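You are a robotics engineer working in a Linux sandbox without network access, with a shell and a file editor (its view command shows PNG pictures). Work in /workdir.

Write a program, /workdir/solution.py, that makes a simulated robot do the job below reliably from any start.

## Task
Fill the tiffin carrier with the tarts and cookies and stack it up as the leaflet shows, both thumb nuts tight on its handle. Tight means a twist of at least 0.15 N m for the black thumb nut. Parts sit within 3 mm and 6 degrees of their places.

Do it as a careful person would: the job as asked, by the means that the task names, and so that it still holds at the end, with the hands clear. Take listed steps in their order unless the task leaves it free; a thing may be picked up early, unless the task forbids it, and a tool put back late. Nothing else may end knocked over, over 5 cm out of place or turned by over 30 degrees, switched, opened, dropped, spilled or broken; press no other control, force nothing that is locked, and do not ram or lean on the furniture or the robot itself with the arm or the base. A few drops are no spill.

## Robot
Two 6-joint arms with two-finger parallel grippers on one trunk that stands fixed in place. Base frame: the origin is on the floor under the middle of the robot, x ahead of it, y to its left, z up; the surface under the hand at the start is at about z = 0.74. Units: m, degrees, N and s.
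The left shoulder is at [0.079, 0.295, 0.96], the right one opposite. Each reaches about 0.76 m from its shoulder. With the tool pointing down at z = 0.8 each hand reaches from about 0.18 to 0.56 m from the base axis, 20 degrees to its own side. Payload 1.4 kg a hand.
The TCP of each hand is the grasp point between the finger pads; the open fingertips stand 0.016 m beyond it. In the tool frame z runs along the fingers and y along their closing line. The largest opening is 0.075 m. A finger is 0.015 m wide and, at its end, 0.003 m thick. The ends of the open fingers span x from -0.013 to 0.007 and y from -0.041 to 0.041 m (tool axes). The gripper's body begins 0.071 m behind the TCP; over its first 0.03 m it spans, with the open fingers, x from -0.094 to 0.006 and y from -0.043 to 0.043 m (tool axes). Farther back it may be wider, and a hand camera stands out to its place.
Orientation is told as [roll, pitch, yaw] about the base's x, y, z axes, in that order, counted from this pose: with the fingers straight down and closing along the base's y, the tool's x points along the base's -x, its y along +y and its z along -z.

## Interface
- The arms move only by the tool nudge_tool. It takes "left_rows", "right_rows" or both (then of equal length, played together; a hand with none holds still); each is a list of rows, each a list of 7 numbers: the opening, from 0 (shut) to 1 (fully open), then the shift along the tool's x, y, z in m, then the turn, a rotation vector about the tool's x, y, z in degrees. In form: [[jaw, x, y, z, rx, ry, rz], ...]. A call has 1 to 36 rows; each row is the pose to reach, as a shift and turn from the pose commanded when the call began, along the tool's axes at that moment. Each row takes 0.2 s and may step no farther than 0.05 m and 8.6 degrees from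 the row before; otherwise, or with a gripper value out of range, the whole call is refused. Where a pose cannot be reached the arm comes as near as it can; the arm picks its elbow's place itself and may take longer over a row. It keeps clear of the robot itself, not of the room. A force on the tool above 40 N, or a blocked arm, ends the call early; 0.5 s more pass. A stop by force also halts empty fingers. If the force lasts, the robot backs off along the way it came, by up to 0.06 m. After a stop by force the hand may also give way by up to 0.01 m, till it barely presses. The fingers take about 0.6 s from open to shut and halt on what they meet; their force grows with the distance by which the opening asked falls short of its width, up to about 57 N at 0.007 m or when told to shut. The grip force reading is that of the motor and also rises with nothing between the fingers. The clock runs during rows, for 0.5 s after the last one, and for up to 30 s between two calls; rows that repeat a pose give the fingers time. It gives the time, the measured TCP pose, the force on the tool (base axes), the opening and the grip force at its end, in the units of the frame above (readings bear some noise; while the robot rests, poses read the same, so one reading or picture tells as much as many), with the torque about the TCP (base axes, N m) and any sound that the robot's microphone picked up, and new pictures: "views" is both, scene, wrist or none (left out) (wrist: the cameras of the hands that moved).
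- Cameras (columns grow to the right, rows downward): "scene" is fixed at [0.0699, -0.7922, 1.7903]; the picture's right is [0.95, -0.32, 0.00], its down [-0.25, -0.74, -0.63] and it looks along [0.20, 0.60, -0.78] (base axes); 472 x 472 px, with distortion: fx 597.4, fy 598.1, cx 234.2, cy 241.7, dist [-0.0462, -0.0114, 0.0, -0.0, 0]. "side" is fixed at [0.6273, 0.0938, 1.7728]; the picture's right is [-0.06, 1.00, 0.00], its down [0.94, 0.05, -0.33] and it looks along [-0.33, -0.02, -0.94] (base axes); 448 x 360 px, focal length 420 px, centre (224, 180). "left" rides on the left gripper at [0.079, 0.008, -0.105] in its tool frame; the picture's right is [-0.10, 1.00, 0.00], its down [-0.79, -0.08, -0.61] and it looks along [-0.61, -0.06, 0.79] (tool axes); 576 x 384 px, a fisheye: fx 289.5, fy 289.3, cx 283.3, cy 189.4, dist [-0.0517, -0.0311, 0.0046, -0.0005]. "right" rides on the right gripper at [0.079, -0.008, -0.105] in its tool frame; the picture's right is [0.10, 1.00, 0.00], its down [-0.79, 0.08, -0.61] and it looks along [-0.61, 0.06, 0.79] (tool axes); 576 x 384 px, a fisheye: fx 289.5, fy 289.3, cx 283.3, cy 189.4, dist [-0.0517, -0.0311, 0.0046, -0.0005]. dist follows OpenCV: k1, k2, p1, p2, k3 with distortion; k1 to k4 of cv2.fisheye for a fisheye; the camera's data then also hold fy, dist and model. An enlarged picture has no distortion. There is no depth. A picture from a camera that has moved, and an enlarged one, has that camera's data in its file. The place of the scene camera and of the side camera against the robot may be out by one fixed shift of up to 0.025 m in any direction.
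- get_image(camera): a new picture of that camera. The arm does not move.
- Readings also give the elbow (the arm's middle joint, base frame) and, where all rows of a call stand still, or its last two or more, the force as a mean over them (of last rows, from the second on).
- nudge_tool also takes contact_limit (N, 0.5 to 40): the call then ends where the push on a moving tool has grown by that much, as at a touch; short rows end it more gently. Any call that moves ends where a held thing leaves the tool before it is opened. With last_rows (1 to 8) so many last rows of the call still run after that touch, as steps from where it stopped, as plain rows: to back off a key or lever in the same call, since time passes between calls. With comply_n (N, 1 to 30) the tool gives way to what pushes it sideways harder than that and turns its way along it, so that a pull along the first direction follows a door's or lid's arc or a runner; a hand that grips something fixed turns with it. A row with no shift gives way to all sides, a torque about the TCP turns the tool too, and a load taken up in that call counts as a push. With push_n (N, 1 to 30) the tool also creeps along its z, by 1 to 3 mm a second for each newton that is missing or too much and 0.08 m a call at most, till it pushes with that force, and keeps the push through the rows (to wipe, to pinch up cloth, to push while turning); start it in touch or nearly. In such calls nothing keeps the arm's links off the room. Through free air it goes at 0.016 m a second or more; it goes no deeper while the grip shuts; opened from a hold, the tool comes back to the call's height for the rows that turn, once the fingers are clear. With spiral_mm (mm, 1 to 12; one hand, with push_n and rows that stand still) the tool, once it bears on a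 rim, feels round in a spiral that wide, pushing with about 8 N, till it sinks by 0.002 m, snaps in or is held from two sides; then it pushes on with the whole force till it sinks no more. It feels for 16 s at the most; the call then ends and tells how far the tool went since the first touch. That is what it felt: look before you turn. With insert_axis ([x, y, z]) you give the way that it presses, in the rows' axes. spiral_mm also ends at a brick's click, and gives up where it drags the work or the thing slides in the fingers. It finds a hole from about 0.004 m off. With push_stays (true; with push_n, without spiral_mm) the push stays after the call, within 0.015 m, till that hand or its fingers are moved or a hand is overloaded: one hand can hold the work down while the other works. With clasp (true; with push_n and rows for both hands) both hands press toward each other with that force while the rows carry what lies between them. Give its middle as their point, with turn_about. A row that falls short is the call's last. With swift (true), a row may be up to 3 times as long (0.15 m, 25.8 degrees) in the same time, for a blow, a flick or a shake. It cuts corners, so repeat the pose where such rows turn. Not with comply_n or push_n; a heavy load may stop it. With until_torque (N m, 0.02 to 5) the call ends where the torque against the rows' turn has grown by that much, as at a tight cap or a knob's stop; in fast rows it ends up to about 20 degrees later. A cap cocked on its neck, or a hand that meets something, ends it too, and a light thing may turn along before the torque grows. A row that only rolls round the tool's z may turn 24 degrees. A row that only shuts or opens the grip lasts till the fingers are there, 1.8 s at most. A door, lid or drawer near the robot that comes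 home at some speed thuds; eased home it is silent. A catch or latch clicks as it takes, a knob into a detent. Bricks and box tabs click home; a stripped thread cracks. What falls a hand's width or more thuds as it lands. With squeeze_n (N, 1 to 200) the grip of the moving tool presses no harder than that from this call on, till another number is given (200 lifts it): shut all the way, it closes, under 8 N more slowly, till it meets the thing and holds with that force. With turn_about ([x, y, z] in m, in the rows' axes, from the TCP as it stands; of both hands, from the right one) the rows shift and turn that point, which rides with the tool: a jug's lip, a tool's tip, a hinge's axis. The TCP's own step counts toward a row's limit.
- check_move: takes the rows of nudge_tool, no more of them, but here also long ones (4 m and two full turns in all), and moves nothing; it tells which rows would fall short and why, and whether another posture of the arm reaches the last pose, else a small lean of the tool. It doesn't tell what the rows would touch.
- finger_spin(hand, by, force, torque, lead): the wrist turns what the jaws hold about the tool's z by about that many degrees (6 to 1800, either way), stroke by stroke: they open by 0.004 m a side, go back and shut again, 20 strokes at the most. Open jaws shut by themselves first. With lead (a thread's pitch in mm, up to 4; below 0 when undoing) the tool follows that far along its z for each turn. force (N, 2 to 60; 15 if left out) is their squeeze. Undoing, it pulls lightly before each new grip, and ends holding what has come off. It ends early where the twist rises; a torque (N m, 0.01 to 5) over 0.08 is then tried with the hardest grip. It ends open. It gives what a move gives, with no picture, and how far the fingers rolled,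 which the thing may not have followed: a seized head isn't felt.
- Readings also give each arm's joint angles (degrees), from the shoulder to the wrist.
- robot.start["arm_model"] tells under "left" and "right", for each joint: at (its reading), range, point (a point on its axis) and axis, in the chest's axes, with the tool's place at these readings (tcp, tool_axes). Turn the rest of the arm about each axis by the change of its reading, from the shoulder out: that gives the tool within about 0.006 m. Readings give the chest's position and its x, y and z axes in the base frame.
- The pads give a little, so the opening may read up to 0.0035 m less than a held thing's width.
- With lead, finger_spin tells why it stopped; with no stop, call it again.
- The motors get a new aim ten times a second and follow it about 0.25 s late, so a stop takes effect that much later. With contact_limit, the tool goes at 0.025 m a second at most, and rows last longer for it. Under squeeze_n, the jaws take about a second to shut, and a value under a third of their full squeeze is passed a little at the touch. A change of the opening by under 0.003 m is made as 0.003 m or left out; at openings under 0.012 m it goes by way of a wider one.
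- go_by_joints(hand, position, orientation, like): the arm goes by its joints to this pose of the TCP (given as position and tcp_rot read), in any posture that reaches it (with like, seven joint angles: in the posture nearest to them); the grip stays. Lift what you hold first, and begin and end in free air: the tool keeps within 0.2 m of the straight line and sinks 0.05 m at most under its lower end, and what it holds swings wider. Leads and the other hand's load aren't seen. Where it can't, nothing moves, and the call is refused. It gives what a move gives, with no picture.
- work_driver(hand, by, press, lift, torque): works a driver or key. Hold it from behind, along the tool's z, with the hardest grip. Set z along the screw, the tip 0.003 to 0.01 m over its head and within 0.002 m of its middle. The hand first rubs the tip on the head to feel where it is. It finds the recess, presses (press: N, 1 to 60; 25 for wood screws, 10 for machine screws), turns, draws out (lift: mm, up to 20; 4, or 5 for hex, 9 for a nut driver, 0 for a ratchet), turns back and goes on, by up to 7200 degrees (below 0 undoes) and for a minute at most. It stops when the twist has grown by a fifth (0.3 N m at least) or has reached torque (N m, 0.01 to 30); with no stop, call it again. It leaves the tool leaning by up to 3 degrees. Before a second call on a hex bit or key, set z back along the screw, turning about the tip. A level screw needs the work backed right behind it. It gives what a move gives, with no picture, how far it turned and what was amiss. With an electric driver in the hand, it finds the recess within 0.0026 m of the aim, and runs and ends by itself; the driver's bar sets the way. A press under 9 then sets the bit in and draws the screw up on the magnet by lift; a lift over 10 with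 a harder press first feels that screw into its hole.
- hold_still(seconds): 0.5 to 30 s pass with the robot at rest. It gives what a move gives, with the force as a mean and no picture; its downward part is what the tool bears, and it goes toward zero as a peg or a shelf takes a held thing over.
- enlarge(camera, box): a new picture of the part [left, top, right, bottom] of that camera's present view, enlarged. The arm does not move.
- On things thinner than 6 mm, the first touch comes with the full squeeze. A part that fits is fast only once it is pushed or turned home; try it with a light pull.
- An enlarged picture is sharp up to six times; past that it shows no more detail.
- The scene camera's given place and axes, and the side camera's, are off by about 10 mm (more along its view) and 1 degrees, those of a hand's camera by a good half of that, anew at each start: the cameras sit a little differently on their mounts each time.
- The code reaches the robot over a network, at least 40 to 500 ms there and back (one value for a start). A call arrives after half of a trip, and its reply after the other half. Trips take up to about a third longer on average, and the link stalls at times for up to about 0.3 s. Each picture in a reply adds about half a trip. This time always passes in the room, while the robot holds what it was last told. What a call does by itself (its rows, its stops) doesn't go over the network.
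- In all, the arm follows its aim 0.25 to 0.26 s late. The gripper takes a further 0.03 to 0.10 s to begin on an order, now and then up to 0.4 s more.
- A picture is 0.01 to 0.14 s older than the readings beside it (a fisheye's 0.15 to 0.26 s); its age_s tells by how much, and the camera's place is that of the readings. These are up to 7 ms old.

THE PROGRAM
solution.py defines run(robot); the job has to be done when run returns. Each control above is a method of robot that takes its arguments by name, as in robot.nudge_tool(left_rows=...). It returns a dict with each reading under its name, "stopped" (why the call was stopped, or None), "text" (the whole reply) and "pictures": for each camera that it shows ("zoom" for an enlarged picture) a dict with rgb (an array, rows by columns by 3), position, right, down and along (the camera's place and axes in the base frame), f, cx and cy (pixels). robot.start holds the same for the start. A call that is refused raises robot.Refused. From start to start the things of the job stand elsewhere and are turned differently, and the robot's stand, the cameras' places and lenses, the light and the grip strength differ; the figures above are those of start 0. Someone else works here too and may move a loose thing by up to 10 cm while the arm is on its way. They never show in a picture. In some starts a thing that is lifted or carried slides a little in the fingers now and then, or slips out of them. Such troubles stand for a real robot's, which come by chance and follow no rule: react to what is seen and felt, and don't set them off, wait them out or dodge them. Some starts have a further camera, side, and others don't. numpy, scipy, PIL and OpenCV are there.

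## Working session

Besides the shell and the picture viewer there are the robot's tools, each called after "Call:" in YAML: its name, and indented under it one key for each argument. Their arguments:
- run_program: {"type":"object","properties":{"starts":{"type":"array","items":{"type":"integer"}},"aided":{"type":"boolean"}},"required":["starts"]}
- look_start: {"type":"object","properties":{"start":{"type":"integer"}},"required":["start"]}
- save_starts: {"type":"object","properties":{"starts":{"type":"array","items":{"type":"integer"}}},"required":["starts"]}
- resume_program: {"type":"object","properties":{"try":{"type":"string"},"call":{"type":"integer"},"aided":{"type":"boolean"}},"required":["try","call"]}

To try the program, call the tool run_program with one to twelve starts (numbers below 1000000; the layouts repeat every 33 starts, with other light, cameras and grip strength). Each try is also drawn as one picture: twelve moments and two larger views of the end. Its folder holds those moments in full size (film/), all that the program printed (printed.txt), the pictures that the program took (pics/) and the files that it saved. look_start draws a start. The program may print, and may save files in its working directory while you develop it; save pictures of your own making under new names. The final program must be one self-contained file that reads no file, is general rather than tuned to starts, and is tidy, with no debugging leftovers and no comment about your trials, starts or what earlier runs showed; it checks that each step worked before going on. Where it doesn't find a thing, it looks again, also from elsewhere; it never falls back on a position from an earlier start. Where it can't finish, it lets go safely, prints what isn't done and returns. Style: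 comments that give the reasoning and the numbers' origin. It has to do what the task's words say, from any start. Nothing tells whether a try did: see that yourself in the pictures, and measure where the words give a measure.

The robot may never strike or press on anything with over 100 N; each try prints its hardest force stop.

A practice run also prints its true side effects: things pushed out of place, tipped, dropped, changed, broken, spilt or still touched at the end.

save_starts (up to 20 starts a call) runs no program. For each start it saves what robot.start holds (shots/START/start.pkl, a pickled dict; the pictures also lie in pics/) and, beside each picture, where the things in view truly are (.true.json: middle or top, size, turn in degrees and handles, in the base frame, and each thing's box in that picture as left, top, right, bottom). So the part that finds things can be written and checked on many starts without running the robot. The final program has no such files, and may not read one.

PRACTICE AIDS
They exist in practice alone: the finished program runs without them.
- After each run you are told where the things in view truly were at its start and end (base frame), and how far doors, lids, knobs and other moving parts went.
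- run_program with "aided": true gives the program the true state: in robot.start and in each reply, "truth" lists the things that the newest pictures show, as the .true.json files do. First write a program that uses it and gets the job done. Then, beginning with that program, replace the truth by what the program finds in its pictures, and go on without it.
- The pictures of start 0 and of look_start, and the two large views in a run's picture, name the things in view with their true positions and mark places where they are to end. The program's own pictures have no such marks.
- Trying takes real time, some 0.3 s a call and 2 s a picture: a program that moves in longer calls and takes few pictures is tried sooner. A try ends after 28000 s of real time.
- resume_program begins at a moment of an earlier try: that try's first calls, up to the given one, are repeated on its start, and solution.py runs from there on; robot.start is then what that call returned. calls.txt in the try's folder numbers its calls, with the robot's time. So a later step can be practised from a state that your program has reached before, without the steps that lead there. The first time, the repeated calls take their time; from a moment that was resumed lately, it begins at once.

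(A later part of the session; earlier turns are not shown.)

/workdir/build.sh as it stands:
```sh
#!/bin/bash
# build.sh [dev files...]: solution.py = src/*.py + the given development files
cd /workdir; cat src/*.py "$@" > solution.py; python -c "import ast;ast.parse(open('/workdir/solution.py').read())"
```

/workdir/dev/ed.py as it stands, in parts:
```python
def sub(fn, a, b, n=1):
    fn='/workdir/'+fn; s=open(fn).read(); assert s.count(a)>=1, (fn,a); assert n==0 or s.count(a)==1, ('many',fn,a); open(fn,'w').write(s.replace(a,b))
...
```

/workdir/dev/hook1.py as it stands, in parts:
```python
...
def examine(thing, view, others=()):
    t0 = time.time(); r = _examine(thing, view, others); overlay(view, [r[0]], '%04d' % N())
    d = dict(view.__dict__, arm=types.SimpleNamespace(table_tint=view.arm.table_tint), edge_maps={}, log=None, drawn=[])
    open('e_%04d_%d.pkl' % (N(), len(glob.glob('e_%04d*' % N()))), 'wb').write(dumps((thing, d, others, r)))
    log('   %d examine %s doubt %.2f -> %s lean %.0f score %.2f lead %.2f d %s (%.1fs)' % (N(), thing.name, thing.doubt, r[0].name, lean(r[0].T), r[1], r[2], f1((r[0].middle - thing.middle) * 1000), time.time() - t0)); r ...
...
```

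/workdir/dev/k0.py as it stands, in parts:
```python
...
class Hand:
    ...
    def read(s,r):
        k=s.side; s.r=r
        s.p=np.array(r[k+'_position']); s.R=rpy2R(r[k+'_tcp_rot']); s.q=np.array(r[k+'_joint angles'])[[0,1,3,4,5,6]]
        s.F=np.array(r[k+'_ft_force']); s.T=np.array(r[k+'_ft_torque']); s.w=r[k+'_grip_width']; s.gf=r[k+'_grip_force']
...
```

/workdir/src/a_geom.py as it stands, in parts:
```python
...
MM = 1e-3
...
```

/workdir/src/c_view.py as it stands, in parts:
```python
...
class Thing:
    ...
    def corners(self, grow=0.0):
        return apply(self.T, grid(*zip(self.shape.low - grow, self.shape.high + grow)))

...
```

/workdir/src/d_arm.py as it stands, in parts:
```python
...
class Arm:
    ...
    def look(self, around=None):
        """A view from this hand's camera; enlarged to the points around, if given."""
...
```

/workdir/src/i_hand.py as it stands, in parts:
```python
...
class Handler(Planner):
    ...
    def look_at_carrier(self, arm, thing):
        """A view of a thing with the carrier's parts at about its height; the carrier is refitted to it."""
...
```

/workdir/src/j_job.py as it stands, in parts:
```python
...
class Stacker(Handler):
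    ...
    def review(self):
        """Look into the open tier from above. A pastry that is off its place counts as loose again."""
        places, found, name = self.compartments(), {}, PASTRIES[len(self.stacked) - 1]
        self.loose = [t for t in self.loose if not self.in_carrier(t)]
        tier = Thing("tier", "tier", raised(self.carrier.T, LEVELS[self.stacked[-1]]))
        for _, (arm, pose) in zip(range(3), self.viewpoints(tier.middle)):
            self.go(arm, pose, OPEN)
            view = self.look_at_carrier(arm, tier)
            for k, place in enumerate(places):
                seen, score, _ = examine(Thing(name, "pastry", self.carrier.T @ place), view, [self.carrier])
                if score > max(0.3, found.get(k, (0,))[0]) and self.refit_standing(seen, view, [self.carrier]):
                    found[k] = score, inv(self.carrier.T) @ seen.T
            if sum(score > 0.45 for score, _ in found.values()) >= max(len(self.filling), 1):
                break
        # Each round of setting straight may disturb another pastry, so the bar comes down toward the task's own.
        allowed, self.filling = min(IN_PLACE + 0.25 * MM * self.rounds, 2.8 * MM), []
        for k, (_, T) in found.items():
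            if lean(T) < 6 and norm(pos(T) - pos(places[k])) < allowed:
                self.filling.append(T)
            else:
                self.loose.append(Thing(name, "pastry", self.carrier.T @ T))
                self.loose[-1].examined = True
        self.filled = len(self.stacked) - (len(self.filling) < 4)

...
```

```bash
cd /workdir && cat dev/hook0.py dev/hook1.py dev/x15.py dev/ed.py dev/v.py dev/t2.py; cat dev/s0.py
```

```text
# ---- development only ----
import pickle, time
np.set_printoptions(suppress=True, linewidth=200, precision=2)
CALLS = open('calls.log', 'w') if 'STARTS' not in globals() and 'Fake' not in globals() and 'src' not in globals() else None
class Spy:
    def __init__(s, robot, start=None, n=0):
        s.robot = robot; s.start = start or robot.start; s.Refused = robot.Refused; s.n = n
    def __getattr__(s, name):
        if name.startswith('__') or name == 'robot': raise AttributeError(name)
        def f(**kw):
            r = getattr(s.robot, name)(**kw); s.n += 1; s.last = r
            if name == 'nudge_tool':
                for q in ('left', 'right'):
                    if q + '_rows' in kw: CALLS.write('%d %s rows %d pos %s rot %s F %s w %.1f gf %.1f %s\n' % (s.n, q, len(kw[q + '_rows']), r[q + '_position'], r[q + '_tcp_rot'], r[q + '_ft_force'], r[q + '_grip_width'] * 1000, r[q + '_grip_force'], {k: v for k, v in kw.items() if 'rows' not in k} or '')); CALLS.flush()
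            odd = [l for l in r['text'].split('\n') if l and not l.startswith(('t:', 'left_', 'right_', 'chest ', 'left joints allow', 'right joints allow', 'stops so far'))]
            if odd and name not in ('enlarge', 'get_image'): print('  [%d %s] %s' % (s.n, name, ' | '.join(odd)[:400]))
            return r
        return f
SHOTS = []
def overlay(view, things, name, others=True):
    im = view.rgb.copy()
    im[view.blocked > 0] = im[view.blocked > 0] * 0.7 + np.array([0, 0, 60])
    for k, t in enumerate(things):
        X = apply(t.T, t.outline(view, [o for o in things if o is not t and others], spacing=4)[0])
        for a in view.project(X): cv2.circle(im, tuple(np.round(a * 16).astype(int)), 13, [(0, 255, 0), (255, 0, 255), (0, 255, 255)][k % 3], -1, cv2.LINE_AA, 4)
    cv2.putText(im, name, (4, 14), 0, 0.5, (255, 0, 0), 1, cv2.LINE_AA)
    cv2.imwrite('o_%s.jpg' % name, im[..., ::-1], [1, 92])
    return im
def d6(A, B):
    d = gap(A, B); return np.r_[d[:3] * 1000, d[3:]]
def p6(T): return np.r_[pos(T) * 1000, Rotation.from_matrix(T[:3, :3]).as_euler('xyz', degrees=True)]
def state(a, tag=''):
    r = a.reply; print(tag, 'n', a.robot.n, 'T', p6(a.T @ TOOL_DOWN), 'F', r[a.side + '_ft_force'], 'Tq', r[a.side + '_ft_torque'], 'w', a.width, r[a.side + '_grip_force'])
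# ---- development only: logging and checkpoints ----
import os, glob, builtins
VERBOSE = False
RESUME = None
LOG = open('log.txt', 'w')
def log(*a): builtins.print(*a, file=LOG); LOG.flush()
_print = builtins.print
def print(*a, **k): log(*a)
def f1(x): return ' '.join('%.1f' % v for v in np.ravel(x))
CUR = {}
def make(robot):
    if RESUME:
        J, n, start = pickle.load(open(RESUME, 'rb')); spy = Spy(robot, start, n)
        for a in J.arms: a.robot = spy; a.take(robot.start)
    else:
        J = Job(Spy(robot))
    CUR['J'] = J; return J
def checkpoint(J):
    spy = J.arms[0].robot; keep = [(a.robot, a.reply) for a in J.arms]
    for a in J.arms: a.robot = None; a.reply = None
    try: open('ck_%04d.pkl' % spy.n, 'wb').write(dumps((J, spy.n, spy.start)))
    finally:
        for a, (r, q) in zip(J.arms, keep): a.robot = r; a.reply = q
import io, sys, types
_mod = types.ModuleType('sol'); sys.modules['sol'] = _mod
for _k, _c in list(globals().items()):
    if isinstance(_c, type) and _c.__module__ == Thing.__module__ and _k != 'Thing': _c.__module__ = 'sol'; setattr(_mod, _k, _c)
Thing.__module__ = 'sol'; _mod.Thing = Thing
dumps = pickle.dumps
def N(): return CUR['J'].arms[0].robot.n
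_fit = fit
def fit(thing, views, spread, others=(), steps=None, blur=0.7 * MM):
    T, s = _fit(thing, views, spread, others, steps, blur); CUR['fit'] = T, s; return T, s
_refit = refit
def refit(thing, view, spread, steps, others=()):
    T0 = thing.T; ok = _refit(thing, view, spread, steps, others); T, s = CUR['fit']
    log('   %d fit %s %.2f d %s%s' % (N(), thing.name, s, f1(d6(T0, T)), '' if ok else '  FAILED'))
    tr = CUR['J'].arms[0].robot.last.get('truth'); C = CUR['J'].carrier
    if tr and thing.kind == 'pastry':
        tr = tr['things'] if isinstance(tr, dict) else tr
        base = [t for t in tr if 'base' in t['name']]; m = apply(T, [0, 0, .0107])
        if base: CUR['base'] = np.array(base[0]['centre']) - [0, 0, .063]
        if 'base' in CUR and norm(m[:2] - pos(C.T)[:2]) < .07:
            e = min(((m - pos(C.T)) - (np.array(t['centre']) - CUR['base']) for t in tr), key=norm); w = unit(m - view.eye)
            log('        vs truth %s along %.1f' % (f1(e * 1000), e @ w * 1000))
    view.drawn = getattr(view, 'drawn', []) + [thing.at(T)]
    overlay(view, view.drawn[-3:], '%04d' % N())
    return ok
_examine = examine
def examine(thing, view, others=()):
    t0 = time.time(); r = _examine(thing, view, others); overlay(view, [r[0]], '%04d' % N())
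    d = dict(view.__dict__, arm=types.SimpleNamespace(table_tint=view.arm.table_tint), edge_maps={}, log=None, drawn=[])
    open('e_%04d_%d.pkl' % (N(), len(glob.glob('e_%04d*' % N()))), 'wb').write(dumps((thing, d, others, r)))
    log('   %d examine %s doubt %.2f -> %s lean %.0f score %.2f lead %.2f d %s (%.1fs)' % (N(), thing.name, thing.doubt, r[0].name, lean(r[0].T), r[1], r[2], f1((r[0].middle - thing.middle) * 1000), time.time() - t0)); return r
def wrap_method(cls, name, before=None, after=None):
    f = getattr(cls, name)
    def g(s, *a, **k):
        if before: before(s, *a, **k)
        t0 = time.time(); r = f(s, *a, **k); CUR['dt'] = time.time() - t0
        if after: after(s, r, *a, **k)
        return r
    setattr(cls, name, g)
_follow = Arm.follow
def follow(a, path, *p, **k):
    r = _follow(a, path, *p, **k); d = d6(path[-1] @ shift(*TIP), a.T @ shift(*TIP))
    CALLS.write('      follow %s off %s\n' % ('shake' if k.get('shake') else '', f1(d))); return r
Arm.follow = follow
def yt(T): return 'yaw %.0f tilt %.0f' % (heading(np.cross(T[:3, 1], UP)), math.degrees(math.atan2(T[:3, 2] @ unit(np.cross(T[:3, 1], UP)), -T[2, 2])))
wrap_method(Handler, 'pick', lambda s, t, m: log(' %d pick %s at %s lean %.0f %s cost %.1f %s -> %s' % (N(), t.name, f1(pos(t.T) * 1000), lean(t.T), m.arm.side, m.cost, yt(m.start @ m.grasp.T), m.end is not None and '%s lean %.0f %s' % (f1(pos(m.end) * 1000), lean(m.end), yt(m.end @ m.grasp.T)))))
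wrap_method(Arm, 'grip', None, lambda a, r, o, *p, **k: log('   %d grip %.1f -> %.1f F %.1f' % (N(), o * 1000, a.width * 1000, a.reply[a.side + '_grip_force'])))
wrap_method(Handler, 'refit_load', None, lambda s, r, a, v, **k: log('      in hand', f1(d6(inv(a.grasp.T), a.held))))
wrap_method(Stacker, 'misses', None, lambda s, r, t, p: log('      misses', f1(r * 1000)))
wrap_method(Fastener, 'look_at_nut', None, lambda s, r, a, o: log('      nut %s %.2f carrier %s' % (o.side, s.nuts[o] * 1000, f1(p6(s.carrier.T)))))
wrap_method(Job, 'stroke_poses', None, lambda s, r, a, m: CUR.__setitem__('stroke', '%s %s .. %s' % (a.side, yt(r[0]), yt(r[-1]))))
wrap_method(Job, 'straddle', None, lambda s, r, a, m: log('    stroke', CUR['stroke']))
_tw = Job.twist
def twist(arm): r = _tw(arm); log('      twist %s %.3f w %.1f %s F %s' % (arm.side, r, arm.width * 1000, yt(arm.T), f1(arm.reply[arm.side + '_ft_force']))); return r
Job.twist = staticmethod(twist)
wrap_method(Room, 'take_stock', None, lambda s, r, f: log(' stock', f1(p6(s.carrier.T)[[0, 1, 5]]), '; '.join('%s %s %.2f' % (t.name, f1(pos(t.T) * 1000), t.doubt) for t in s.loose)))
for _n in ('put_in', 'stack', 'review', 'start_nut', 'run_down', 'seat_base', 'first_survey', 'recover', 'tighten'):
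    wrap_method(Job, _n, (lambda n: lambda s, *a, **k: (checkpoint(s) if n != 'first_survey' else 0, log('=====', n, [x for x in a if isinstance(x, str)], N())))(_n))
wrap_method(Job, 'review', None, lambda s, r, *a: log('   filling', ' | '.join(f1(pos(T) * 1000) for T in s.filling), ' off:', ' | '.join(f1(pos(inv(s.carrier.T) @ t.T) * 1000) for t in s.loose if s.in_carrier(t))))
def print(*a, **k):
    log(*a)
    if str(a[0]).startswith(('Setback', 'Not done', 'The carrier')): _print(N(), *a)
def run(robot):
    job, troubles = make(robot), (Failed, robot.Refused)
    if globals().get('BEFORE'): BEFORE(job)
    job.do(troubles)
    job.withdraw(troubles)
    undone = [words for words, _ in job.open_steps()]
    print("Not done: %s." % ", ".join(undone) if undone else "The carrier is filled and stacked, and both nuts are tight.")
def sub(fn, a, b, n=1):
    fn='/workdir/'+fn; s=open(fn).read(); assert s.count(a)>=1, (fn,a); assert n==0 or s.count(a)==1, ('many',fn,a); open(fn,'w').write(s.replace(a,b))
def between(fn, a, b, new):
    fn='/workdir/'+fn; s=open(fn).read(); i=s.index(a); j=s.index(b,i) if b else len(s); open(fn,'w').write(s[:i]+new+s[j:])
import sys, cv2, numpy as np
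run=sys.argv[1]; ids=sys.argv[2].split(','); nc=int(sys.argv[3]) if len(sys.argv)>3 else 3; sc=float(sys.argv[4]) if len(sys.argv)>4 else 1
ims=[cv2.imread('/workdir/runs/%s/o_%04d.jpg'%(run,int(i))) for i in ids]
ims=[cv2.resize(i,None,fx=sc,fy=sc,interpolation=cv2.INTER_AREA) for i in ims]
h=max(i.shape[0] for i in ims); w=max(i.shape[1] for i in ims); nr=-(-len(ims)//nc)
W=np.zeros((nr*h,nc*w,3),np.uint8)
for k,i in enumerate(ims): W[k//nc*h:k//nc*h+i.shape[0],k%nc*w:k%nc*w+i.shape[1]]=i
cv2.imwrite('/tmp/a.png',W); print(W.shape)
exec(open('/workdir/dev/s0.py').read())
import re, types, sys
from PIL import Image
D='/workdir/runs/032_start1/'
calls=[int(l.split()[0]) for l in open(D+'calls.txt') if 'enlarge' in l]
files=sorted(glob.glob(D+'pics/*_zoom.png'), key=lambda f:int(f.split('/')[-1].split('_')[0]))
_mod = types.ModuleType('sol'); sys.modules['sol'] = _mod
for k,c in list(globals().items()):
    if isinstance(c,type): setattr(_mod,k,c)
J,n,start=pickle.load(open(D+'ck_0320.pkl','rb'))
def pic(n):
    f=files[calls.index(n)]; p=json.load(open(f[:-3]+'json')); p['rgb']=np.array(Image.open(f).convert('RGB')); return p
ims=[]
for n,side,xyz in [(323,1,(554.5,-180.8,740)),(360,0,(342.5,-244.2,740)),(364,1,(342.5,-244.2,740)),(366,1,(342.5,-244.2,740)),(370,0,(342.5,-244.2,740)),(403,1,(342.5,-244.2,740)),(430,1,(546,35,742)),(464,0,(193.1,-112.5,740)),(544,1,(345.8,-33.6,748))]:
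    v=J.arms[side].view_of(pic(n),.041); t=Thing('chocolate','pastry',flat(np.array(xyz)*MM)); t0=time.time()
    r=examine(t,v); print(n,r[0].name,'lean %.0f score %.2f lead %.2f'%(lean(r[0].T),r[1],r[2]),(r[0].middle-t.middle)*1000,'%.1fs'%(time.time()-t0)); ims.append(overlay(v,[r[0]],str(n)))
for side in (0,1):
  v=J.arms[side].view_of(pic(571),.075); C=J.carrier.at(J.carrier.T); T,s=fit(C,[v],np.array([5*MM]*3+[.7,.7,3]),(),steps_around(v,C.middle,9*MM,9*MM,MM,4.5)); C.T=T; print(s)
  if s>.6:
    for P in COMPARTMENTS:
        t=Thing('chocolate','pastry',C.T@raised(P,.038)); r=examine(t,v,[C]); print(r[0].name,'lean %.0f score %.2f lead %.2f'%(lean(r[0].T),r[1],r[2]),(r[0].middle-t.middle)*1000)
for i in [0,2,5,7,11,22,17,19]:
    Dd,arms=close_of(i); print(i, Dd.keys(), len(Dd['shots']) if 'shots' in Dd else ''); break
sheet(ims,5,sc=.5)
import pickle, sys, numpy as np, cv2, json, time
exec(open('/workdir/dev/src_all.py').read()) if False else None
import glob
src = ''.join(open(f).read() for f in sorted(glob.glob('/workdir/src/*.py')))
exec(compile(src, 'src', 'exec'))
exec(compile(open('/workdir/dev/hook0.py').read(), 'hook0', 'exec'))
STARTS = [0,2,3,4,5,7,11,12,14,17,22,26]
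def truth(i):
    T={}
    for c in ['scene','side','left','right']:
        try:
            for t in json.load(open('/workdir/shots/%d/pics/000_%s.true.json'%(i%33,c)))['things']: T[(t['name'],tuple(t['centre']))]=t
        except FileNotFoundError: pass
    return list(T.values())
def sheet(ims,nc,fn='/tmp/a.png',sc=1):
    if sc!=1: ims=[cv2.resize(i,None,fx=sc,fy=sc,interpolation=cv2.INTER_AREA if sc<1 else cv2.INTER_CUBIC) for i in ims]
    h=max(i.shape[0] for i in ims); w=max(i.shape[1] for i in ims); nr=-(-len(ims)//nc)
    W=np.zeros((nr*h,nc*w,3),np.uint8)
    for k,i in enumerate(ims): W[k//nc*h:k//nc*h+i.shape[0],k%nc*w:k%nc*w+i.shape[1]]=i if i.ndim==3 else i[...,None]
    cv2.imwrite(fn,W[...,::-1])
class Fake:
    def __init__(s, start): s.start = start
def survey_of(i, run='024'):
    return pickle.load(open('/workdir/runs/%s_start%d/survey.pkl' % (run, i), 'rb'))
def loaded(i, run='024'):
    st, S = survey_of(i, run)
    arms=[Arm(Fake(st), s) for s in ('left','right')]
    for a in arms: a.find_mount([p for q,_,p in S if q==a.side])
    return arms, [arms[s=='right'].view_of(p,OPEN) for s,_,p in S]
def mosaic(views, h=0.0):
    P=ground(h); st=np.array([np.where(sees_well(v,P)[...,None], v.sample(v.rgb, v.project(P)).astype(np.float32), np.nan) for v in views])
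    import warnings
    with warnings.catch_warnings():
        warnings.simplefilter('ignore'); return np.ascontiguousarray(np.nan_to_num(np.nanmedian(st,0)).astype(np.uint8))
def aligned(i, run='024'):
    arms,views=loaded(i, run)
    set_errors(arms,views,np.concatenate([e/ERROR_SPREAD for e,m in pickle.load(open('/tmp/cal%d.pkl'%i,'rb'))]))
    for a in arms: find_table_tint(a,views)
    return arms,views
def close_of(i, run='025'):
    D=pickle.load(open('/workdir/runs/%s_start%d/close.pkl'%(run,i),'rb')); arms={s:Arm(Fake(D['start']),s) for s in('left','right')}
    for a,(e,m,t) in zip(arms.values(),D['cal']): a.set_errors(e); a.mount=m; a.table_tint=t
    return D,arms
NAMES = {'baked pineapple tart': 'pineapple', 'chocolate tart': 'chocolate', 'cashew cookie': 'cashew'}
def mock(i, cls=None):
    R = (cls or Room)(Fake(pickle.load(open('/workdir/shots/%d/start.pkl' % (i % 33), 'rb'))))
    for t in truth(i):
        if 'base' in t['name']: R.carrier = Thing('base', 'base', flat([*t['centre'][:2], TABLE], t['yaw']))
        elif 'tier' in t['name']: R.loose.append(Thing(t['name'].split()[0], 'tier', flat([*t['centre'][:2], TABLE], t['yaw'])))
        elif t['name'] in NAMES: R.loose.append(Thing(NAMES[t['name']], 'pastry', flat([*t['centre'][:2], t['centre'][2] - .0107]))); R.loose[-1].tilt = t['tilt']
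    return R
def stacked_shape(n):
    parts = [('tier', .008), ('tier', .038), ('tier', .068), ('lid', .0975), ('handle', .1055)][:n]
    return Shape(*SHAPES['base'].solids, *[Placed(x, shift(z=z)) for k, z in parts for x in SHAPES[k].solids])
```

```bash
cd /workdir && grep -n -A22 "===== review" runs/032_start1/log.txt | cut -c1-170 | head -90; cat dev/x15.py dev/x17.py
```

```text
201:===== review [] 205
202-   209 fit base 0.68 d -0.4 1.1 0.9 -0.4 0.5 -0.5
203-   209 examine pineapple doubt 0.00 -> pineapple lean 0 score 0.71 lead 0.20 d 0.4 1.0 -4.3 (0.3s)
204-   209 fit pineapple 0.66 d -0.9 0.7 -0.1 0.0 0.0 -0.0
205-        vs truth -0.7 0.2 -0.4 along 0.2
206-   209 examine pineapple doubt 0.00 -> pineapple lean 2 score 0.71 lead 0.17 d -1.1 0.5 -4.2 (0.3s)
207-   209 fit pineapple 0.69 d 0.5 -0.1 -0.1 0.0 0.0 0.0
208-        vs truth -0.4 1.2 -0.4 along 0.2
209-   209 examine pineapple doubt 0.00 -> pineapple lean 2 score 0.63 lead 0.14 d -0.9 -1.4 -3.5 (0.3s)
210-   209 fit pineapple 0.61 d -0.3 -0.4 -0.1 -0.0 0.0 0.0
211-        vs truth 0.2 0.2 -0.4 along 0.4
212-   209 examine pineapple doubt 0.00 -> pineapple lean 1 score 0.70 lead 0.18 d 1.5 -2.2 -4.9 (0.3s)
213-   209 fit pineapple 0.61 d 0.1 -0.3 -0.1 -0.1 0.0 0.0
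214-        vs truth 0.9 1.2 -0.4 along 0.5
215-   filling -20.6 -21.6 12.0 | -21.5 23.3 11.6  off: 20.5 -21.0 12.2 | 19.9 20.5 11.9
216-===== put_in ['pineapple'] 209
217- 209 pick pineapple at 434.1 119.5 756.4 lean 0 right cost 10.7 yaw 49 tilt 30 -> 435.6 121.1 756.1 lean 1 yaw 43 tilt 30
218-   213 fit base 0.79 d 1.3 -1.7 0.1 0.6 0.6 0.7
219-   213 fit pineapple 0.72 d 1.1 -2.1 -0.1 0.0 0.1 0.0
220-        vs truth -0.0 -0.2 -0.4 along 0.2
221-   215 fit base 0.74 d -0.3 0.2 -0.2 0.8 0.4 -0.0
222-   215 fit pineapple 0.74 d -0.6 -0.3 -0.0 0.1 0.0 -0.0
223-        vs truth -0.3 -0.6 -0.3 along -0.4
--
298:===== review [] 271
299-   275 fit base 0.68 d 1.4 0.0 0.6 -0.4 -0.3 -0.7
300-   275 examine pineapple doubt 0.00 -> pineapple lean 2 score 0.69 lead 0.26 d -0.3 1.2 -3.6 (0.4s)
301-   275 fit pineapple 0.64 d 0.0 0.3 -0.1 0.1 0.0 -0.0
302-        vs truth -0.9 0.4 -0.4 along 0.2
303-   275 examine pineapple doubt 0.00 -> pineapple lean 0 score 0.71 lead 0.23 d -1.4 0.1 -3.7 (0.4s)
304-   275 fit pineapple 0.63 d 0.7 0.8 -0.1 0.1 -0.0 -0.0
305-        vs truth -0.5 1.4 -0.4 along 0.1
306-   275 examine pineapple doubt 0.00 -> pineapple lean 1 score 0.70 lead 0.26 d 1.0 0.1 -4.3 (0.4s)
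307-   275 fit pineapple 0.61 d -0.3 0.1 -0.1 -0.0 0.0 -0.0
308-        vs truth 0.1 0.2 -0.4 along 0.4
309-   275 examine pineapple doubt 0.00 -> pineapple lean 1 score 0.72 lead 0.25 d -0.1 -2.1 -4.2 (0.4s)
310-   275 fit pineapple 0.63 d 0.6 0.0 -0.1 -0.0 -0.1 -0.0
311-        vs truth 0.6 0.7 -0.4 along 0.3
312-   filling -20.5 -21.5 11.6 | -21.3 23.3 11.9 | 22.7 -22.8 11.9 | 20.4 21.6 12.1  off: 
313-===== stack ['yellow'] 275
314- 275 pick yellow at 306.0 280.2 740.0 lean 0 left cost 1.3 yaw -85 tilt 10 -> 412.2 99.1 782.6 lean 1 yaw -6 tilt 10
315-   277 fit yellow 0.72 d 1.3 -1.4 1.0 -0.1 -0.1 0.0
316-   279 fit yellow 0.68 d -0.0 -1.0 0.3 -0.1 -0.1 0.0
317-   281 grip 0.0 -> 2.2 F 57.1
318-   283 fit yellow 0.70 d 0.6 -0.4 -0.5 -0.1 -0.2 0.4
319-      in hand -0.2 0.4 0.4 -0.3 -0.1 -0.3
320-   285 fit base 0.50 d 1.0 1.3 0.3 -0.4 -0.4 0.7
--
573:===== review [] 567
574-   571 fit base 0.71 d 0.9 0.2 0.2 -0.0 0.2 -0.8
575-   571 examine chocolate doubt 0.00 -> chocolate lean 1 score 0.70 lead 0.08 d 0.6 -0.0 -2.6 (0.3s)
576-   571 fit chocolate 0.70 d -1.2 1.0 -0.1 -0.0 -0.0 -0.0
577-        vs truth 0.5 -0.6 -0.4 along 0.7
578-   571 examine chocolate doubt 0.00 -> chocolate lean 172 score 0.76 lead 0.04 d -0.6 -2.0 -1.6 (0.3s)
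579-   571 fit chocolate 0.83 d -0.0 0.2 0.5 -0.4 -0.1 -0.0
580-        vs truth 1.1 -1.7 -2.5 along 2.9
581-   571 examine chocolate doubt 0.00 -> chocolate lean 1 score 0.76 lead 0.02 d -1.5 -2.1 -1.5 (0.3s)
582-   571 fit chocolate 0.74 d -0.8 0.2 -0.1 -0.0 -0.1 -0.0
583-        vs truth 0.5 -1.1 -0.4 along 0.6
584-   571 examine chocolate doubt 0.00 -> chocolate lean 155 score 0.49 lead 0.03 d -0.7 7.4 -3.2 (0.3s)
585-   571 fit chocolate 0.57 d 0.0 -0.1 -0.8 0.4 -0.5 0.3
586-        vs truth 5.0 1.8 -5.3 along 5.9
587-   filling -21.4 -21.8 42.0  off: -22.9 23.5 61.0 | 20.2 -20.3 42.0 | 32.2 27.1 57.3
588-===== put_in ['chocolate'] 571
589-Setback with the four chocolate pastries: no hand can bring the chocolate to its place.
590-===== recover [] 571
591- stock 412.4 103.6 85.0 pink 504.0 416.0 740.0 0.00; lid 496.0 288.0 740.0 0.00; handle 310.0 98.0 740.0 0.00; nut 256.0 126.0 740.0 0.00; cashew 222.0 -244.0 740.0 0
592:===== review [] 601
593-   604 fit base 0.70 d -0.5 -2.2 4.1 -0.0 0.2 -1.2
594-   604 examine chocolate doubt 0.00 -> chocolate lean 1 score 0.71 lead 0.07 d 0.7 -0.2 -2.9 (0.3s)
595-   604 fit chocolate 0.68 d -1.2 1.3 -0.1 -0.0 -0.0 -0.0
596-        vs truth 0.5 -0.6 -0.4 along 0.7
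597-   604 examine chocolate doubt 0.00 -> chocolate lean 172 score 0.73 lead 0.01 d -0.6 -2.2 -2.2 (0.3s)
598-   604 fit chocolate 0.80 d -0.0 0.2 0.5 -0.4 -0.1 -0.0
599-        vs truth 1.2 -1.8 -3.0 along 3.5
600-   604 examine chocolate doubt 0.00 -> chocolate lean 0 score 0.77 lead 0.03 d -2.0 -2.1 -0.6 (0.3s)
601-   604 fit chocolate 0.74 d -0.3 0.1 -0.1 -0.0 -0.1 -0.0
602-        vs truth 0.5 -1.1 -0.4 along 0.6
603-   604 examine chocolate doubt 0.00 -> chocolate lean 154 score 0.49 lead 0.04 d -0.7 7.3 -3.3 (0.3s)
604-   604 fit chocolate 0.56 d 0.1 -0.1 -0.9 0.1 -0.6 0.2
605-        vs truth 5.2 1.6 -5.5 along 6.1
606-   filling -21.4 -21.8 42.0  off: -23.1 23.4 60.4 | 20.2 -20.3 42.0 | 32.1 27.2 57.0
607-===== put_in ['chocolate'] 604
608-Setback with the four chocolate pastries: no hand can bring the chocolate to its place.
609-===== recover [] 604
610- stock 411.9 103.3 82.5 pink 502.0 418.0 740.0 0.00; lid 496.0 290.0 740.0 0.00; handle 310.0 96.0 740.0 0.00; nut 256.0 128.0 740.0 0.02; cashew 224.0 -248.0 740.0 0
611:===== review [] 633
612-   636 fit base 0.70 d 0.4 -2.2 4.2 -0.1 0.2 1.3
613-   636 examine chocolate doubt 0.00 -> chocolate lean 1 score 0.70 lead 0.09 d 0.8 -0.3 -3.1 (0.3s)
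614-   636 fit chocolate 0.68 d -1.3 1.4 -0.1 -0.0 -0.0 -0.0
for _n in ('put_in', 'stack', 'review', 'start_nut', 'run_down', 'seat_base', 'first_survey', 'recover', 'tighten'):
    wrap_method(Job, _n, (lambda n: lambda s, *a, **k: (checkpoint(s) if n != 'first_survey' else 0, log('=====', n, [x for x in a if isinstance(x, str)], N())))(_n))
wrap_method(Job, 'review', None, lambda s, r, *a: log('   filling', ' | '.join(f1(pos(T) * 1000) for T in s.filling), ' off:', ' | '.join(f1(pos(inv(s.carrier.T) @ t.T) * 1000) for t in s.loose if s.in_carrier(t))))
def print(*a, **k):
    log(*a)
    if str(a[0]).startswith(('Setback', 'Not done', 'The carrier')): _print(N(), *a)
def run(robot):
    job, troubles = make(robot), (Failed, robot.Refused)
    if globals().get('BEFORE'): BEFORE(job)
    job.do(troubles)
    job.withdraw(troubles)
    undone = [words for words, _ in job.open_steps()]
    print("Not done: %s." % ", ".join(undone) if undone else "The carrier is filled and stacked, and both nuts are tight.")
_lg = Handler.let_go
def let_go(s, arm):
    t = arm.load
    if t.kind == 'pastry' and s.in_carrier(t):
        log('   before release'); s.look_at_work(arm); log('      rel', f1(pos(inv(s.carrier.T) @ t.T) * 1000))
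        arm.load = None; arm.grip(arm.grasp.parting); log('   opened'); u = t.at(t.T.copy()); s.look_at_part(arm, u); log('      rel', f1(pos(inv(s.carrier.T) @ u.T) * 1000))
    _lg(s, arm)
Handler.let_go = let_go
```

```bash
cd /workdir && python - <<'E'
exec(open('dev/ed.py').read())
sub('src/j_job.py','''            view = self.look_at_carrier(arm, tier)
            for k, place in enumerate(places):
                seen, score, _ = examine(Thing(name, "pastry", self.carrier.T @ place), view, [self.carrier])
''','''            self.look_at_carrier(arm, tier)
            for k, place in enumerate(places):
                upright = Thing(name, "pastry", self.carrier.T @ place)
                view = arm.look(upright.corners(12 * MM))
                seen, score, lead = examine(upright, view, [self.carrier])
                if lead < 0.1:  # from straight above, a chocolate tart looks much the same either way up
                    seen = upright
''')
E
./build.sh dev/hook0.py dev/hook1.py dev/x15.py
```

```text
(no output)
```

Call:
run_program:
  starts: [1,0,5,17]
  aided: true

```text
start 1: the program ran to its end; ended at 2790 s after 967 calls; force stops 0; side effects: tiffin pineapple2 broken; picture: runs/035_start1/film.png
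truly, at the start (base frame, m): tiffin carrier base middle [0.414, 0.1, 0.803], turned -95.0 degrees; green tiffin tier middle [0.261, 0.447, 0.755], turned 89.0 degrees; baked pineapple tart middle [0.625, -0.089, 0.751], turned 69.0 degrees; baked pineapple tart middle [0.548, 0.031, 0.751], turned 16.0 degrees; baked pineapple tart middle [0.539, -0.036, 0.751], turned -165.0 degrees; baked pineapple tart middle [0.454, -0.167, 0.759], turned 131.0 degrees; yellow tiffin tier middle [0.304, 0.275, 0.755], turned 6.0 degrees; chocolate tart middle [0.199, -0.117, 0.751], turned 159.0 degrees; chocolate tart middle [0.348, -0.245, 0.751], turned -47.0 degrees; chocolate tart middle [0.347, -0.036, 0.759], turned -97.0 degrees; chocolate tart middle [0.557, -0.178, 0.751], turned 80.0 degrees; pink tiffin tier middle [0.498, 0.415, 0.755], turned -2.0 degrees; cashew cookie middle [0.341, -0.159, 0.759], turned -115.0 degrees; cashew cookie middle [0.445, -0.017, 0.759], turned 178.0 degrees; cashew cookie middle [0.23, -0.247, 0.751], turned -28.0 degrees; cashew cookie middle [0.275, -0.132, 0.759], turned -56.0 degrees
truly, at the end (base frame, m): tiffin carrier base middle [0.414, 0.1, 0.803], turned -95.0 degrees; green tiffin tier middle [0.413, 0.1, 0.763], turned 85.0 degrees; baked pineapple tart middle [0.437, 0.119, 0.763], turned 117.0 degrees; baked pineapple tart middle [0.433, 0.076, 0.763], turned 6.0 degrees; baked pineapple tart middle [0.394, 0.123, 0.763], turned 164.0 degrees; baked pineapple tart middle [0.388, 0.079, 0.763], turned -174.0 degrees; yellow tiffin tier middle [0.414, 0.1, 0.793], turned 85.0 degrees; chocolate tart middle [0.394, 0.124, 0.793], turned 155.0 degrees; chocolate tart middle [0.434, 0.075, 0.793], turned -37.0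 degrees; chocolate tart middle [0.389, 0.079, 0.793], turned 179.0 degrees; chocolate tart middle [0.438, 0.121, 0.793], turned 101.0 degrees; pink tiffin tier middle [0.414, 0.1, 0.823], turned -95.0 degrees; cashew cookie middle [0.439, 0.119, 0.823], turned -77.0 degrees; cashew cookie middle [0.388, 0.081, 0.823], turned -173.0 degrees; cashew cookie middle [0.434, 0.076, 0.823], turned 24.0 degrees; cashew cookie middle [0.394, 0.125, 0.823], turned -32.0 degrees
326 Setback with the four chocolate pastries: the chocolate is not at its place.
690 Setback with putting on the nuts: no hand can bring the nut to its place.
731 Setback with putting on the nuts: no hand can bring the nut to its place.
772 Setback with putting on the nuts: no hand can bring the nut to its place.
807 Setback with putting on the nuts: no hand can bring the nut to its place.
851 Setback with putting on the nuts: no nut is to be seen.
892 Setback with putting on the nuts: no hand can bring the nut to its place.
926 Setback with putting on the nuts: no hand can bring the nut to its place.
965 Setback with putting on the nuts: no hand can bring the nut to its place.
967 Not done: putting on the nuts, tightening the nuts.

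start 0: the program ran to its end; ended at 2663 s after 947 calls; force stops 0; side effects: tiffin cashew2 broken; picture: runs/035_start0/film.png
truly, at the start (base frame, m): tiffin carrier base middle [0.44, 0.05, 0.803], turned -90.0 degrees; green tiffin tier middle [0.304, 0.433, 0.755], turned 18.0 degrees; baked pineapple tart middle [0.394, -0.184, 0.759], turned 106.0 degrees; baked pineapple tart middle [0.228, -0.188, 0.751], turned -98.0 degrees; baked pineapple tart middle [0.243, 0.108, 0.751], turned -37.0 degrees; baked pineapple tart middle [0.553, -0.034, 0.751], turned 155.0 degrees; yellow tiffin tier middle [0.262, 0.234, 0.755], turned -75.0 degrees; chocolate tart middle [0.506, -0.097, 0.754], turned -96.0 degrees; chocolate tart middle [0.554, 0.081, 0.751], turned -48.0 degrees; chocolate tart middle [0.627, -0.234, 0.751], turned 127.0 degrees; chocolate tart middle [0.33, -0.331, 0.751], turned -125.0 degrees; pink tiffin tier middle [0.497, 0.372, 0.755], turned 0.0 degrees; cashew cookie middle [0.253, -0.009, 0.751], turned 142.0 degrees; cashew cookie middle [0.51, -0.17, 0.751], turned 29.0 degrees; cashew cookie middle [0.276, -0.278, 0.751], turned 82.0 degrees; cashew cookie middle [0.27, -0.337, 0.751], turned -170.0 degrees
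truly, at the end (base frame, m): tiffin carrier base middle [0.437, 0.045, 0.803], turned -97.0 degrees; green tiffin tier middle [0.437, 0.045, 0.763], turned -97.0 degrees; baked pineapple tart middle [0.412, 0.025, 0.763], turned 113.0 degrees; baked pineapple tart middle [0.418, 0.069, 0.763], turned -1.0 degrees; baked pineapple tart middle [0.462, 0.065, 0.763], turned 177.0 degrees; yellow tiffin tier middle [0.437, 0.044, 0.793], turned -97.0 degrees; chocolate tart middle [0.417, 0.071, 0.793], turned -25.0 degrees; chocolate tart middle [0.459, 0.021, 0.793], turned -42.0 degrees; chocolate tart middle [0.461, 0.065, 0.793], turned 168.0 degrees; chocolate tart middle [0.413, 0.025, 0.793], turned -90.0 degrees; pink tiffin tier middle [0.437, 0.044, 0.823], turned -97.0 degrees; cashew cookie middle [0.462, 0.064, 0.822], turned 104.0 degrees; cashew cookie middle [0.457, 0.022, 0.822], turned 11.0 degrees; cashew cookie middle [0.413, 0.027, 0.822], turned 44.0 degrees; cashew cookie middle [0.418, 0.07, 0.822], turned 34.0 degrees; blue tiffin lid middle [0.437, 0.044, 0.852], turned 83.0 degrees
410 Setback with the four cashew pastries: the cashew did not come up with the hand.
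947 The carrier is filled and stacked, and both nuts are tight.

start 5: the program ran to its end; ended at 2971 s after 1218 calls; force stops 0; side effects: none; picture: runs/035_start5/film.png
truly, at the start (base frame, m): tiffin carrier base middle [0.487, 0.109, 0.803], turned -5.0 degrees; green tiffin tier middle [0.326, 0.447, 0.755], turned -16.0 degrees; baked pineapple tart middle [0.332, 0.077, 0.751], turned -40.0 degrees; baked pineapple tart middle [0.593, -0.095, 0.751], turned 42.0 degrees; baked pineapple tart middle [0.25, -0.019, 0.751], turned -24.0 degrees; baked pineapple tart middle [0.313, 0.125, 0.751], turned -72.0 degrees; yellow tiffin tier middle [0.326, 0.299, 0.755], turned 0.0 degrees; chocolate tart middle [0.291, -0.107, 0.755], turned -39.0 degrees; chocolate tart middle [0.529, 0.212, 0.751], turned 21.0 degrees; chocolate tart middle [0.586, 0.212, 0.751], turned 160.0 degrees; chocolate tart middle [0.326, -0.053, 0.759], turned -130.0 degrees; pink tiffin tier middle [0.628, 0.478, 0.755], turned 76.0 degrees; cashew cookie middle [0.269, 0.074, 0.751], turned 176.0 degrees; cashew cookie middle [0.637, 0.026, 0.751], turned 118.0 degrees; cashew cookie middle [0.4, -0.154, 0.755], turned -85.0 degrees; cashew cookie middle [0.445, -0.044, 0.759], turned -137.0 degrees
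truly, at the end (base frame, m): tiffin carrier base middle [0.462, 0.152, 0.803], turned 63.0 degrees; green tiffin tier middle [0.461, 0.152, 0.763], turned -117.0 degrees; baked pineapple tart middle [0.439, 0.146, 0.763], turned -27.0 degrees; baked pineapple tart middle [0.491, 0.176, 0.763], turned 18.0 degrees; baked pineapple tart middle [0.463, 0.19, 0.763], turned -5.0 degrees; baked pineapple tart middle [0.468, 0.131, 0.763], turned -95.0 degrees; yellow tiffin tier middle [0.462, 0.152, 0.793], turned -118.0 degrees; chocolate tart middle [0.492, 0.154, 0.793], turned 85.0 degrees; chocolate tart middle [0.447, 0.177, 0.793], turned 130.0 degrees; pink tiffin tier middle [0.462, 0.152, 0.823], turned 63.0 degrees; cashew cookie middle [0.5, 0.15, 0.822], turned 108.0 degrees; cashew cookie middle [0.463, 0.113, 0.823], turned 40.0 degrees; cashew cookie middle [0.427, 0.133, 0.823], turned -50.0 degrees; cashew cookie middle [0.438, 0.182, 0.822], turned -162.0 degrees; blue tiffin lid middle [0.462, 0.153, 0.852], turned -118.0 degrees; tiffin handle middle [0.462, 0.153, 0.875], turned -118.0 degrees
1045 Setback with tightening the nuts: the nuts did not come tight.
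1218 The carrier is filled and stacked, and both nuts are tight.

start 17: the program ran to its end; ended at 1049 s after 371 calls; force stops 0; side effects: none; picture: runs/035_start17/film.png
truly, at the start (base frame, m): tiffin carrier base middle [0.537, -0.046, 0.803], turned -91.0 degrees; green tiffin tier middle [0.422, 0.25, 0.755], turned 9.0 degrees; baked pineapple tart middle [0.705, -0.087, 0.751], turned 130.0 degrees; baked pineapple tart middle [0.566, -0.358, 0.754], turned -141.0 degrees; baked pineapple tart middle [0.294, -0.367, 0.751], turned 69.0 degrees; baked pineapple tart middle [0.36, -0.086, 0.751], turned 83.0 degrees; yellow tiffin tier middle [0.403, 0.11, 0.755], turned 0.0 degrees; chocolate tart middle [0.31, -0.107, 0.751], turned -8.0 degrees; chocolate tart middle [0.471, -0.396, 0.751], turned 120.0 degrees; chocolate tart middle [0.542, -0.175, 0.759], turned 126.0 degrees; chocolate tart middle [0.42, -0.337, 0.759], turned 64.0 degrees; pink tiffin tier middle [0.737, 0.18, 0.755], turned -74.0 degrees; cashew cookie middle [0.311, -0.164, 0.751], turned 46.0 degrees; cashew cookie middle [0.479, -0.158, 0.756], turned 111.0 degrees; cashew cookie middle [0.699, -0.184, 0.751], turned 61.0 degrees; cashew cookie middle [0.368, -0.138, 0.751], turned 126.0 degrees
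truly, at the end (base frame, m): tiffin carrier base middle [0.537, -0.047, 0.803], turned -91.0 degrees; green tiffin tier middle [0.536, -0.047, 0.763], turned 89.0 degrees; baked pineapple tart middle [0.705, -0.087, 0.751], turned 130.0 degrees; baked pineapple tart middle [0.566, -0.358, 0.754], turned -141.0 degrees; baked pineapple tart middle [0.294, -0.367, 0.751], turned 69.0 degrees; baked pineapple tart middle [0.559, -0.024, 0.763], turned 115.0 degrees; yellow tiffin tier middle [0.403, 0.11, 0.755], turned 0.0 degrees; chocolate tart middle [0.31, -0.107, 0.751], turned -8.0 degrees; chocolate tart middle [0.471, -0.396, 0.751], turned 120.0 degrees; chocolate tart middle [0.542, -0.175, 0.759], turned 126.0 degrees; chocolate tart middle [0.42, -0.337, 0.759], turned 64.0 degrees; pink tiffin tier middle [0.737, 0.18, 0.755], turned -74.0 degrees; cashew cookie middle [0.311, -0.164, 0.751], turned 46.0 degrees; cashew cookie middle [0.479, -0.158, 0.756], turned 111.0 degrees; cashew cookie middle [0.699, -0.184, 0.751], turned 61.0 degrees; cashew cookie middle [0.368, -0.138, 0.751], turned 126.0 degrees
90 Setback with the four pineapple pastries: no hand can bring the pineapple to its place.
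154 Setback with the four pineapple pastries: no hand can bring the pineapple to its place.
190 Setback with the four pineapple pastries: no hand can bring the pineapple to its place.
226 Setback with the four pineapple pastries: no hand can bring the pineapple to its place.
262 Setback with the four pineapple pastries: no hand can bring the pineapple to its place.
298 Setback with the four pineapple pastries: no hand can bring the pineapple to its place.
334 Setback with the four pineapple pastries: no hand can bring the pineapple to its place.
370 Setback with the four pineapple pastries: no hand can bring the pineapple to its place.
371 Not done: the four pineapple pastries, the yellow tier, the four chocolate pastries, the pink tier, the four cashew pastries, the lid, the handle, putting on the nuts, tightening the nuts.
```

```bash
cd /workdir; for s in 1 0 5 17; do echo "== $s"; grep -E "grip 0.0|Setback" runs/035_start$s/log.txt | cut -c1-120 | tr '\n' ';'; echo; done; tail -5 runs/035_start1/printed.txt
```

```text
== 1
   37 grip 0.0 -> 2.2 F 56.6;   66 grip 0.0 -> 28.1 F 0.8;   94 grip 0.0 -> 28.4 F 0.8;   122 grip 0.0 -> 28.1 F 0.2;   144 grip 0.0 -> 28.4 F 0.5;   183 grip 0.0 -> 27.4 F 1.4;   210 grip 0.0 -> 24.1 F 4.2;   233 grip 0.0 -> 22.0 F 11.9;   267 grip 0.0 -> 21.2 F 2.1;   307 grip 0.0 -> 2.2 F 56.9;Setback with the four chocolate pastries: the chocolate is not at its place.;   387 grip 0.0 -> 27.7 F 0.8;   426 grip 0.0 -> 28.1 F 0.7;   449 grip 0.0 -> 28.1 F 0.3;   472 grip 0.0 -> 25.6 F 2.4;   496 grip 0.0 -> 2.2 F 57.2;   521 grip 0.0 -> 28.4 F 0.5;   546 grip 0.0 -> 28.1 F 1.1;   572 grip 0.0 -> 24.5 F 4.4;   596 grip 0.0 -> 26.6 F 1.4;   622 grip 0.0 -> 18.7 F 57.1;   648 grip 0.0 -> 57.2 F 57.4;   672 grip 0.0 -> 22.7 F 28.2;Setback with putting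 on the nuts: no hand can bring the nut to its place.;Setback with putting on the nuts: no hand can bring the nut to its place.;Setback with putting on the nuts: no hand can bring the nut to its place.;Setback with putting on the nuts: no hand can bring the nut to its place.;Setback with putting on the nuts: no nut is to be seen.;Setback with putting on the nuts: no hand can bring the nut to its place.;Setback with putting on the nuts: no hand can bring the nut to its place.;Setback with putting on the nuts: no hand can bring the nut to its place.;
== 0
   37 grip 0.0 -> 2.2 F 57.1;   81 grip 0.0 -> 23.8 F 4.6;   104 grip 0.0 -> 25.6 F 2.3;   127 grip 0.0 -> 24.4 F 4.2;   153 grip 0.0 -> 25.9 F 2.3;   181 grip 0.0 -> 27.7 F 0.9;   210 grip 0.0 -> 2.0 F 56.9;   234 grip 0.0 -> 28.1 F 1.1;   264 grip 0.0 -> 27.9 F 1.1;   286 grip 0.0 -> 28.1 F 1.3;   308 grip 0.0 -> 28.4 F 0.5;   326 grip 0.0 -> 25.8 F 2.5;   352 grip 0.0 -> 2.2 F 57.2;   378 grip 0.0 -> 25.3 F 2.8;   405 grip 0.0 -> 23.2 F 6.0;Setback with the four cashew pastries: the cashew did not come up with the hand.;   458 grip 0.0 -> 24.4 F 4.7;   482 grip 0.0 -> 26.2 F 1.5;   505 grip 0.0 -> 28.3 F 0.9;   534 grip 0.0 -> 27.2 F 1.2;   559 grip 0.0 -> 25.5 F 1.2;   580 grip 0.0 -> 23.7 F 5.2;   617 grip 0.0 -> 27.9 F 0.9;   653 grip 0.0 -> 18.8 F 57.8;   676 grip 0.0 -> 57.3 F 57.0;   708 grip 0.0 -> 22.5 F 27.3;   737 grip 0.0 -> 23.0 F 27.7;   921 grip 0.0 -> 22.5 F 44.5;   922 grip 0.0 -> 22.5 F 45.2;   930 grip 0.0 -> 22.7 F 45.2;   938 grip 0.0 -> 22.8 F 45.3;
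== 5
   37 grip 0.0 -> 5.5 F 57.3;   51 grip 0.0 -> 2.3 F 57.6;   83 grip 0.0 -> 28.1 F 0.9;   113 grip 0.0 -> 23.9 F 4.7;   139 grip 0.0 -> 28.1 F 1.3;   162 grip 0.0 -> 28.3 F 0.4;   182 grip 0.0 -> 27.2 F 1.8;   200 grip 0.0 -> 25.6 F 1.7;   233 grip 0.0 -> 27.4 F 1.1;   260 grip 0.0 -> 2.3 F 57.8;   291 grip 0.0 -> 28.3 F 0.5;   311 grip 0.0 -> 28.5 F 0.6;   334 grip 0.0 -> 23.9 F 4.6;   357 grip 0.0 -> 25.5 F 2.6;   381 grip 0.0 -> 2.1 F 58.1;   418 grip 0.0 -> 28.1 F 1.1;   442 grip 0.0 -> 25.3 F 3.0;   470 grip 0.0 -> 24.9 F 3.4;   493 grip 0.0 -> 23.9 F 5.1;   519 grip 0.0 -> 18.6 F 57.8;   539 grip 0.0 -> 57.2 F 57.8;   571 grip 0.0 -> 23.0 F 28.7;   599 grip 0.0 -> 23.0 F 25.7;   748 grip 0.0 -> 23.0 F 39.5;   749 grip 0.0 -> 22.8 F 39.6;   762 grip 0.0 -> 22.6 F 39.3;   775 grip 0.0 -> 22.6 F 40.1;   788 grip 0.0 -> 22.8 F 39.8;   800 grip 0.0 -> 22.6 F 40.5;   806 grip 0.0 -> 22.8 F 39.9;   819 grip 0.0 -> 23.0 F 40.4;   828 grip 0.0 -> 23.0 F 39.3;   840 grip 0.0 -> 22.8 F 40.4;   847 grip 0.0 -> 22.6 F 40.6;   860 grip 0.0 -> 22.4 F 39.4;   868 grip 0.0 -> 22.8 F 40.0;   881 grip 0.0 -> 22.8 F 40.6;   888 grip 0.0 -> 22.6 F 40.5;   901 grip 0.0 -> 22.8 F 39.7;   908 grip 0.0 -> 22.6 F 40.2;   921 grip 0.0 -> 22.8 F 40.1;   928 grip 0.0 -> 22.6 F 40.2;   941 grip 0.0 -> 22.6 F 40.0;   949 grip 0.0 -> 22.6 F 39.4;   962 grip 0.0 -> 22.8 F 39.2;   970 grip 0.0 -> 22.6 F 40.2;   982 grip 0.0 -> 22.8 F 40.1;   989 grip 0.0 -> 22.4 F 40.0;   1002 grip 0.0 -> 22.4 F 39.5;   1009 grip 0.0 -> 22.4 F 40.0;   1022 grip 0.0 -> 22.6 F 40.5;   1028 grip 0.0 -> 22.8 F 40.3;   1041 grip 0.0 -> 22.8 F 40.4;Setback with tightening the nuts: the nuts did not come tight.;   1109 grip 0.0 -> 23.0 F 39.6;   1110 grip 0.0 -> 22.8 F 40.1;   1118 grip 0.0 -> 22.6 F 40.4;   1131 grip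 0.0 -> 22.2 F 40.1;   1139 grip 0.0 -> 22.6 F 39.8;   1152 grip 0.0 -> 22.8 F 40.2;   1159 grip 0.0 -> 22.4 F 40.2;   1171 grip 0.0 -> 22.8 F 40.2;   1179 grip 0.0 -> 22.4 F 39.8;   1191 grip 0.0 -> 22.8 F 40.2;   1198 grip 0.0 -> 22.4 F 40.0;   1210 grip 0.0 -> 22.6 F 39.5;
== 17
   37 grip 0.0 -> 2.0 F 59.7;   69 grip 0.0 -> 28.0 F 1.3;Setback with the four pineapple pastries: no hand can bring the pineapple to its place.;   139 grip 0.0 -> 26.4 F 1.7;Setback with the four pineapple pastries: no hand can bring the pineapple to its place.;Setback with the four pineapple pastries: no hand can bring the pineapple to its place.;Setback with the four pineapple pastries: no hand can bring the pineapple to its place.;Setback with the four pineapple pastries: no hand can bring the pineapple to its place.;Setback with the four pineapple pastries: no hand can bring the pineapple to its place.;Setback with the four pineapple pastries: no hand can bring the pineapple to its place.;Setback with the four pineapple pastries: no hand can bring the pineapple to its place.;
851 Setback with putting on the nuts: no nut is to be seen.
892 Setback with putting on the nuts: no hand can bring the nut to its place.
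926 Setback with putting on the nuts: no hand can bring the nut to its place.
965 Setback with putting on the nuts: no hand can bring the nut to its place.
967 Not done: putting on the nuts, tightening the nuts.
```

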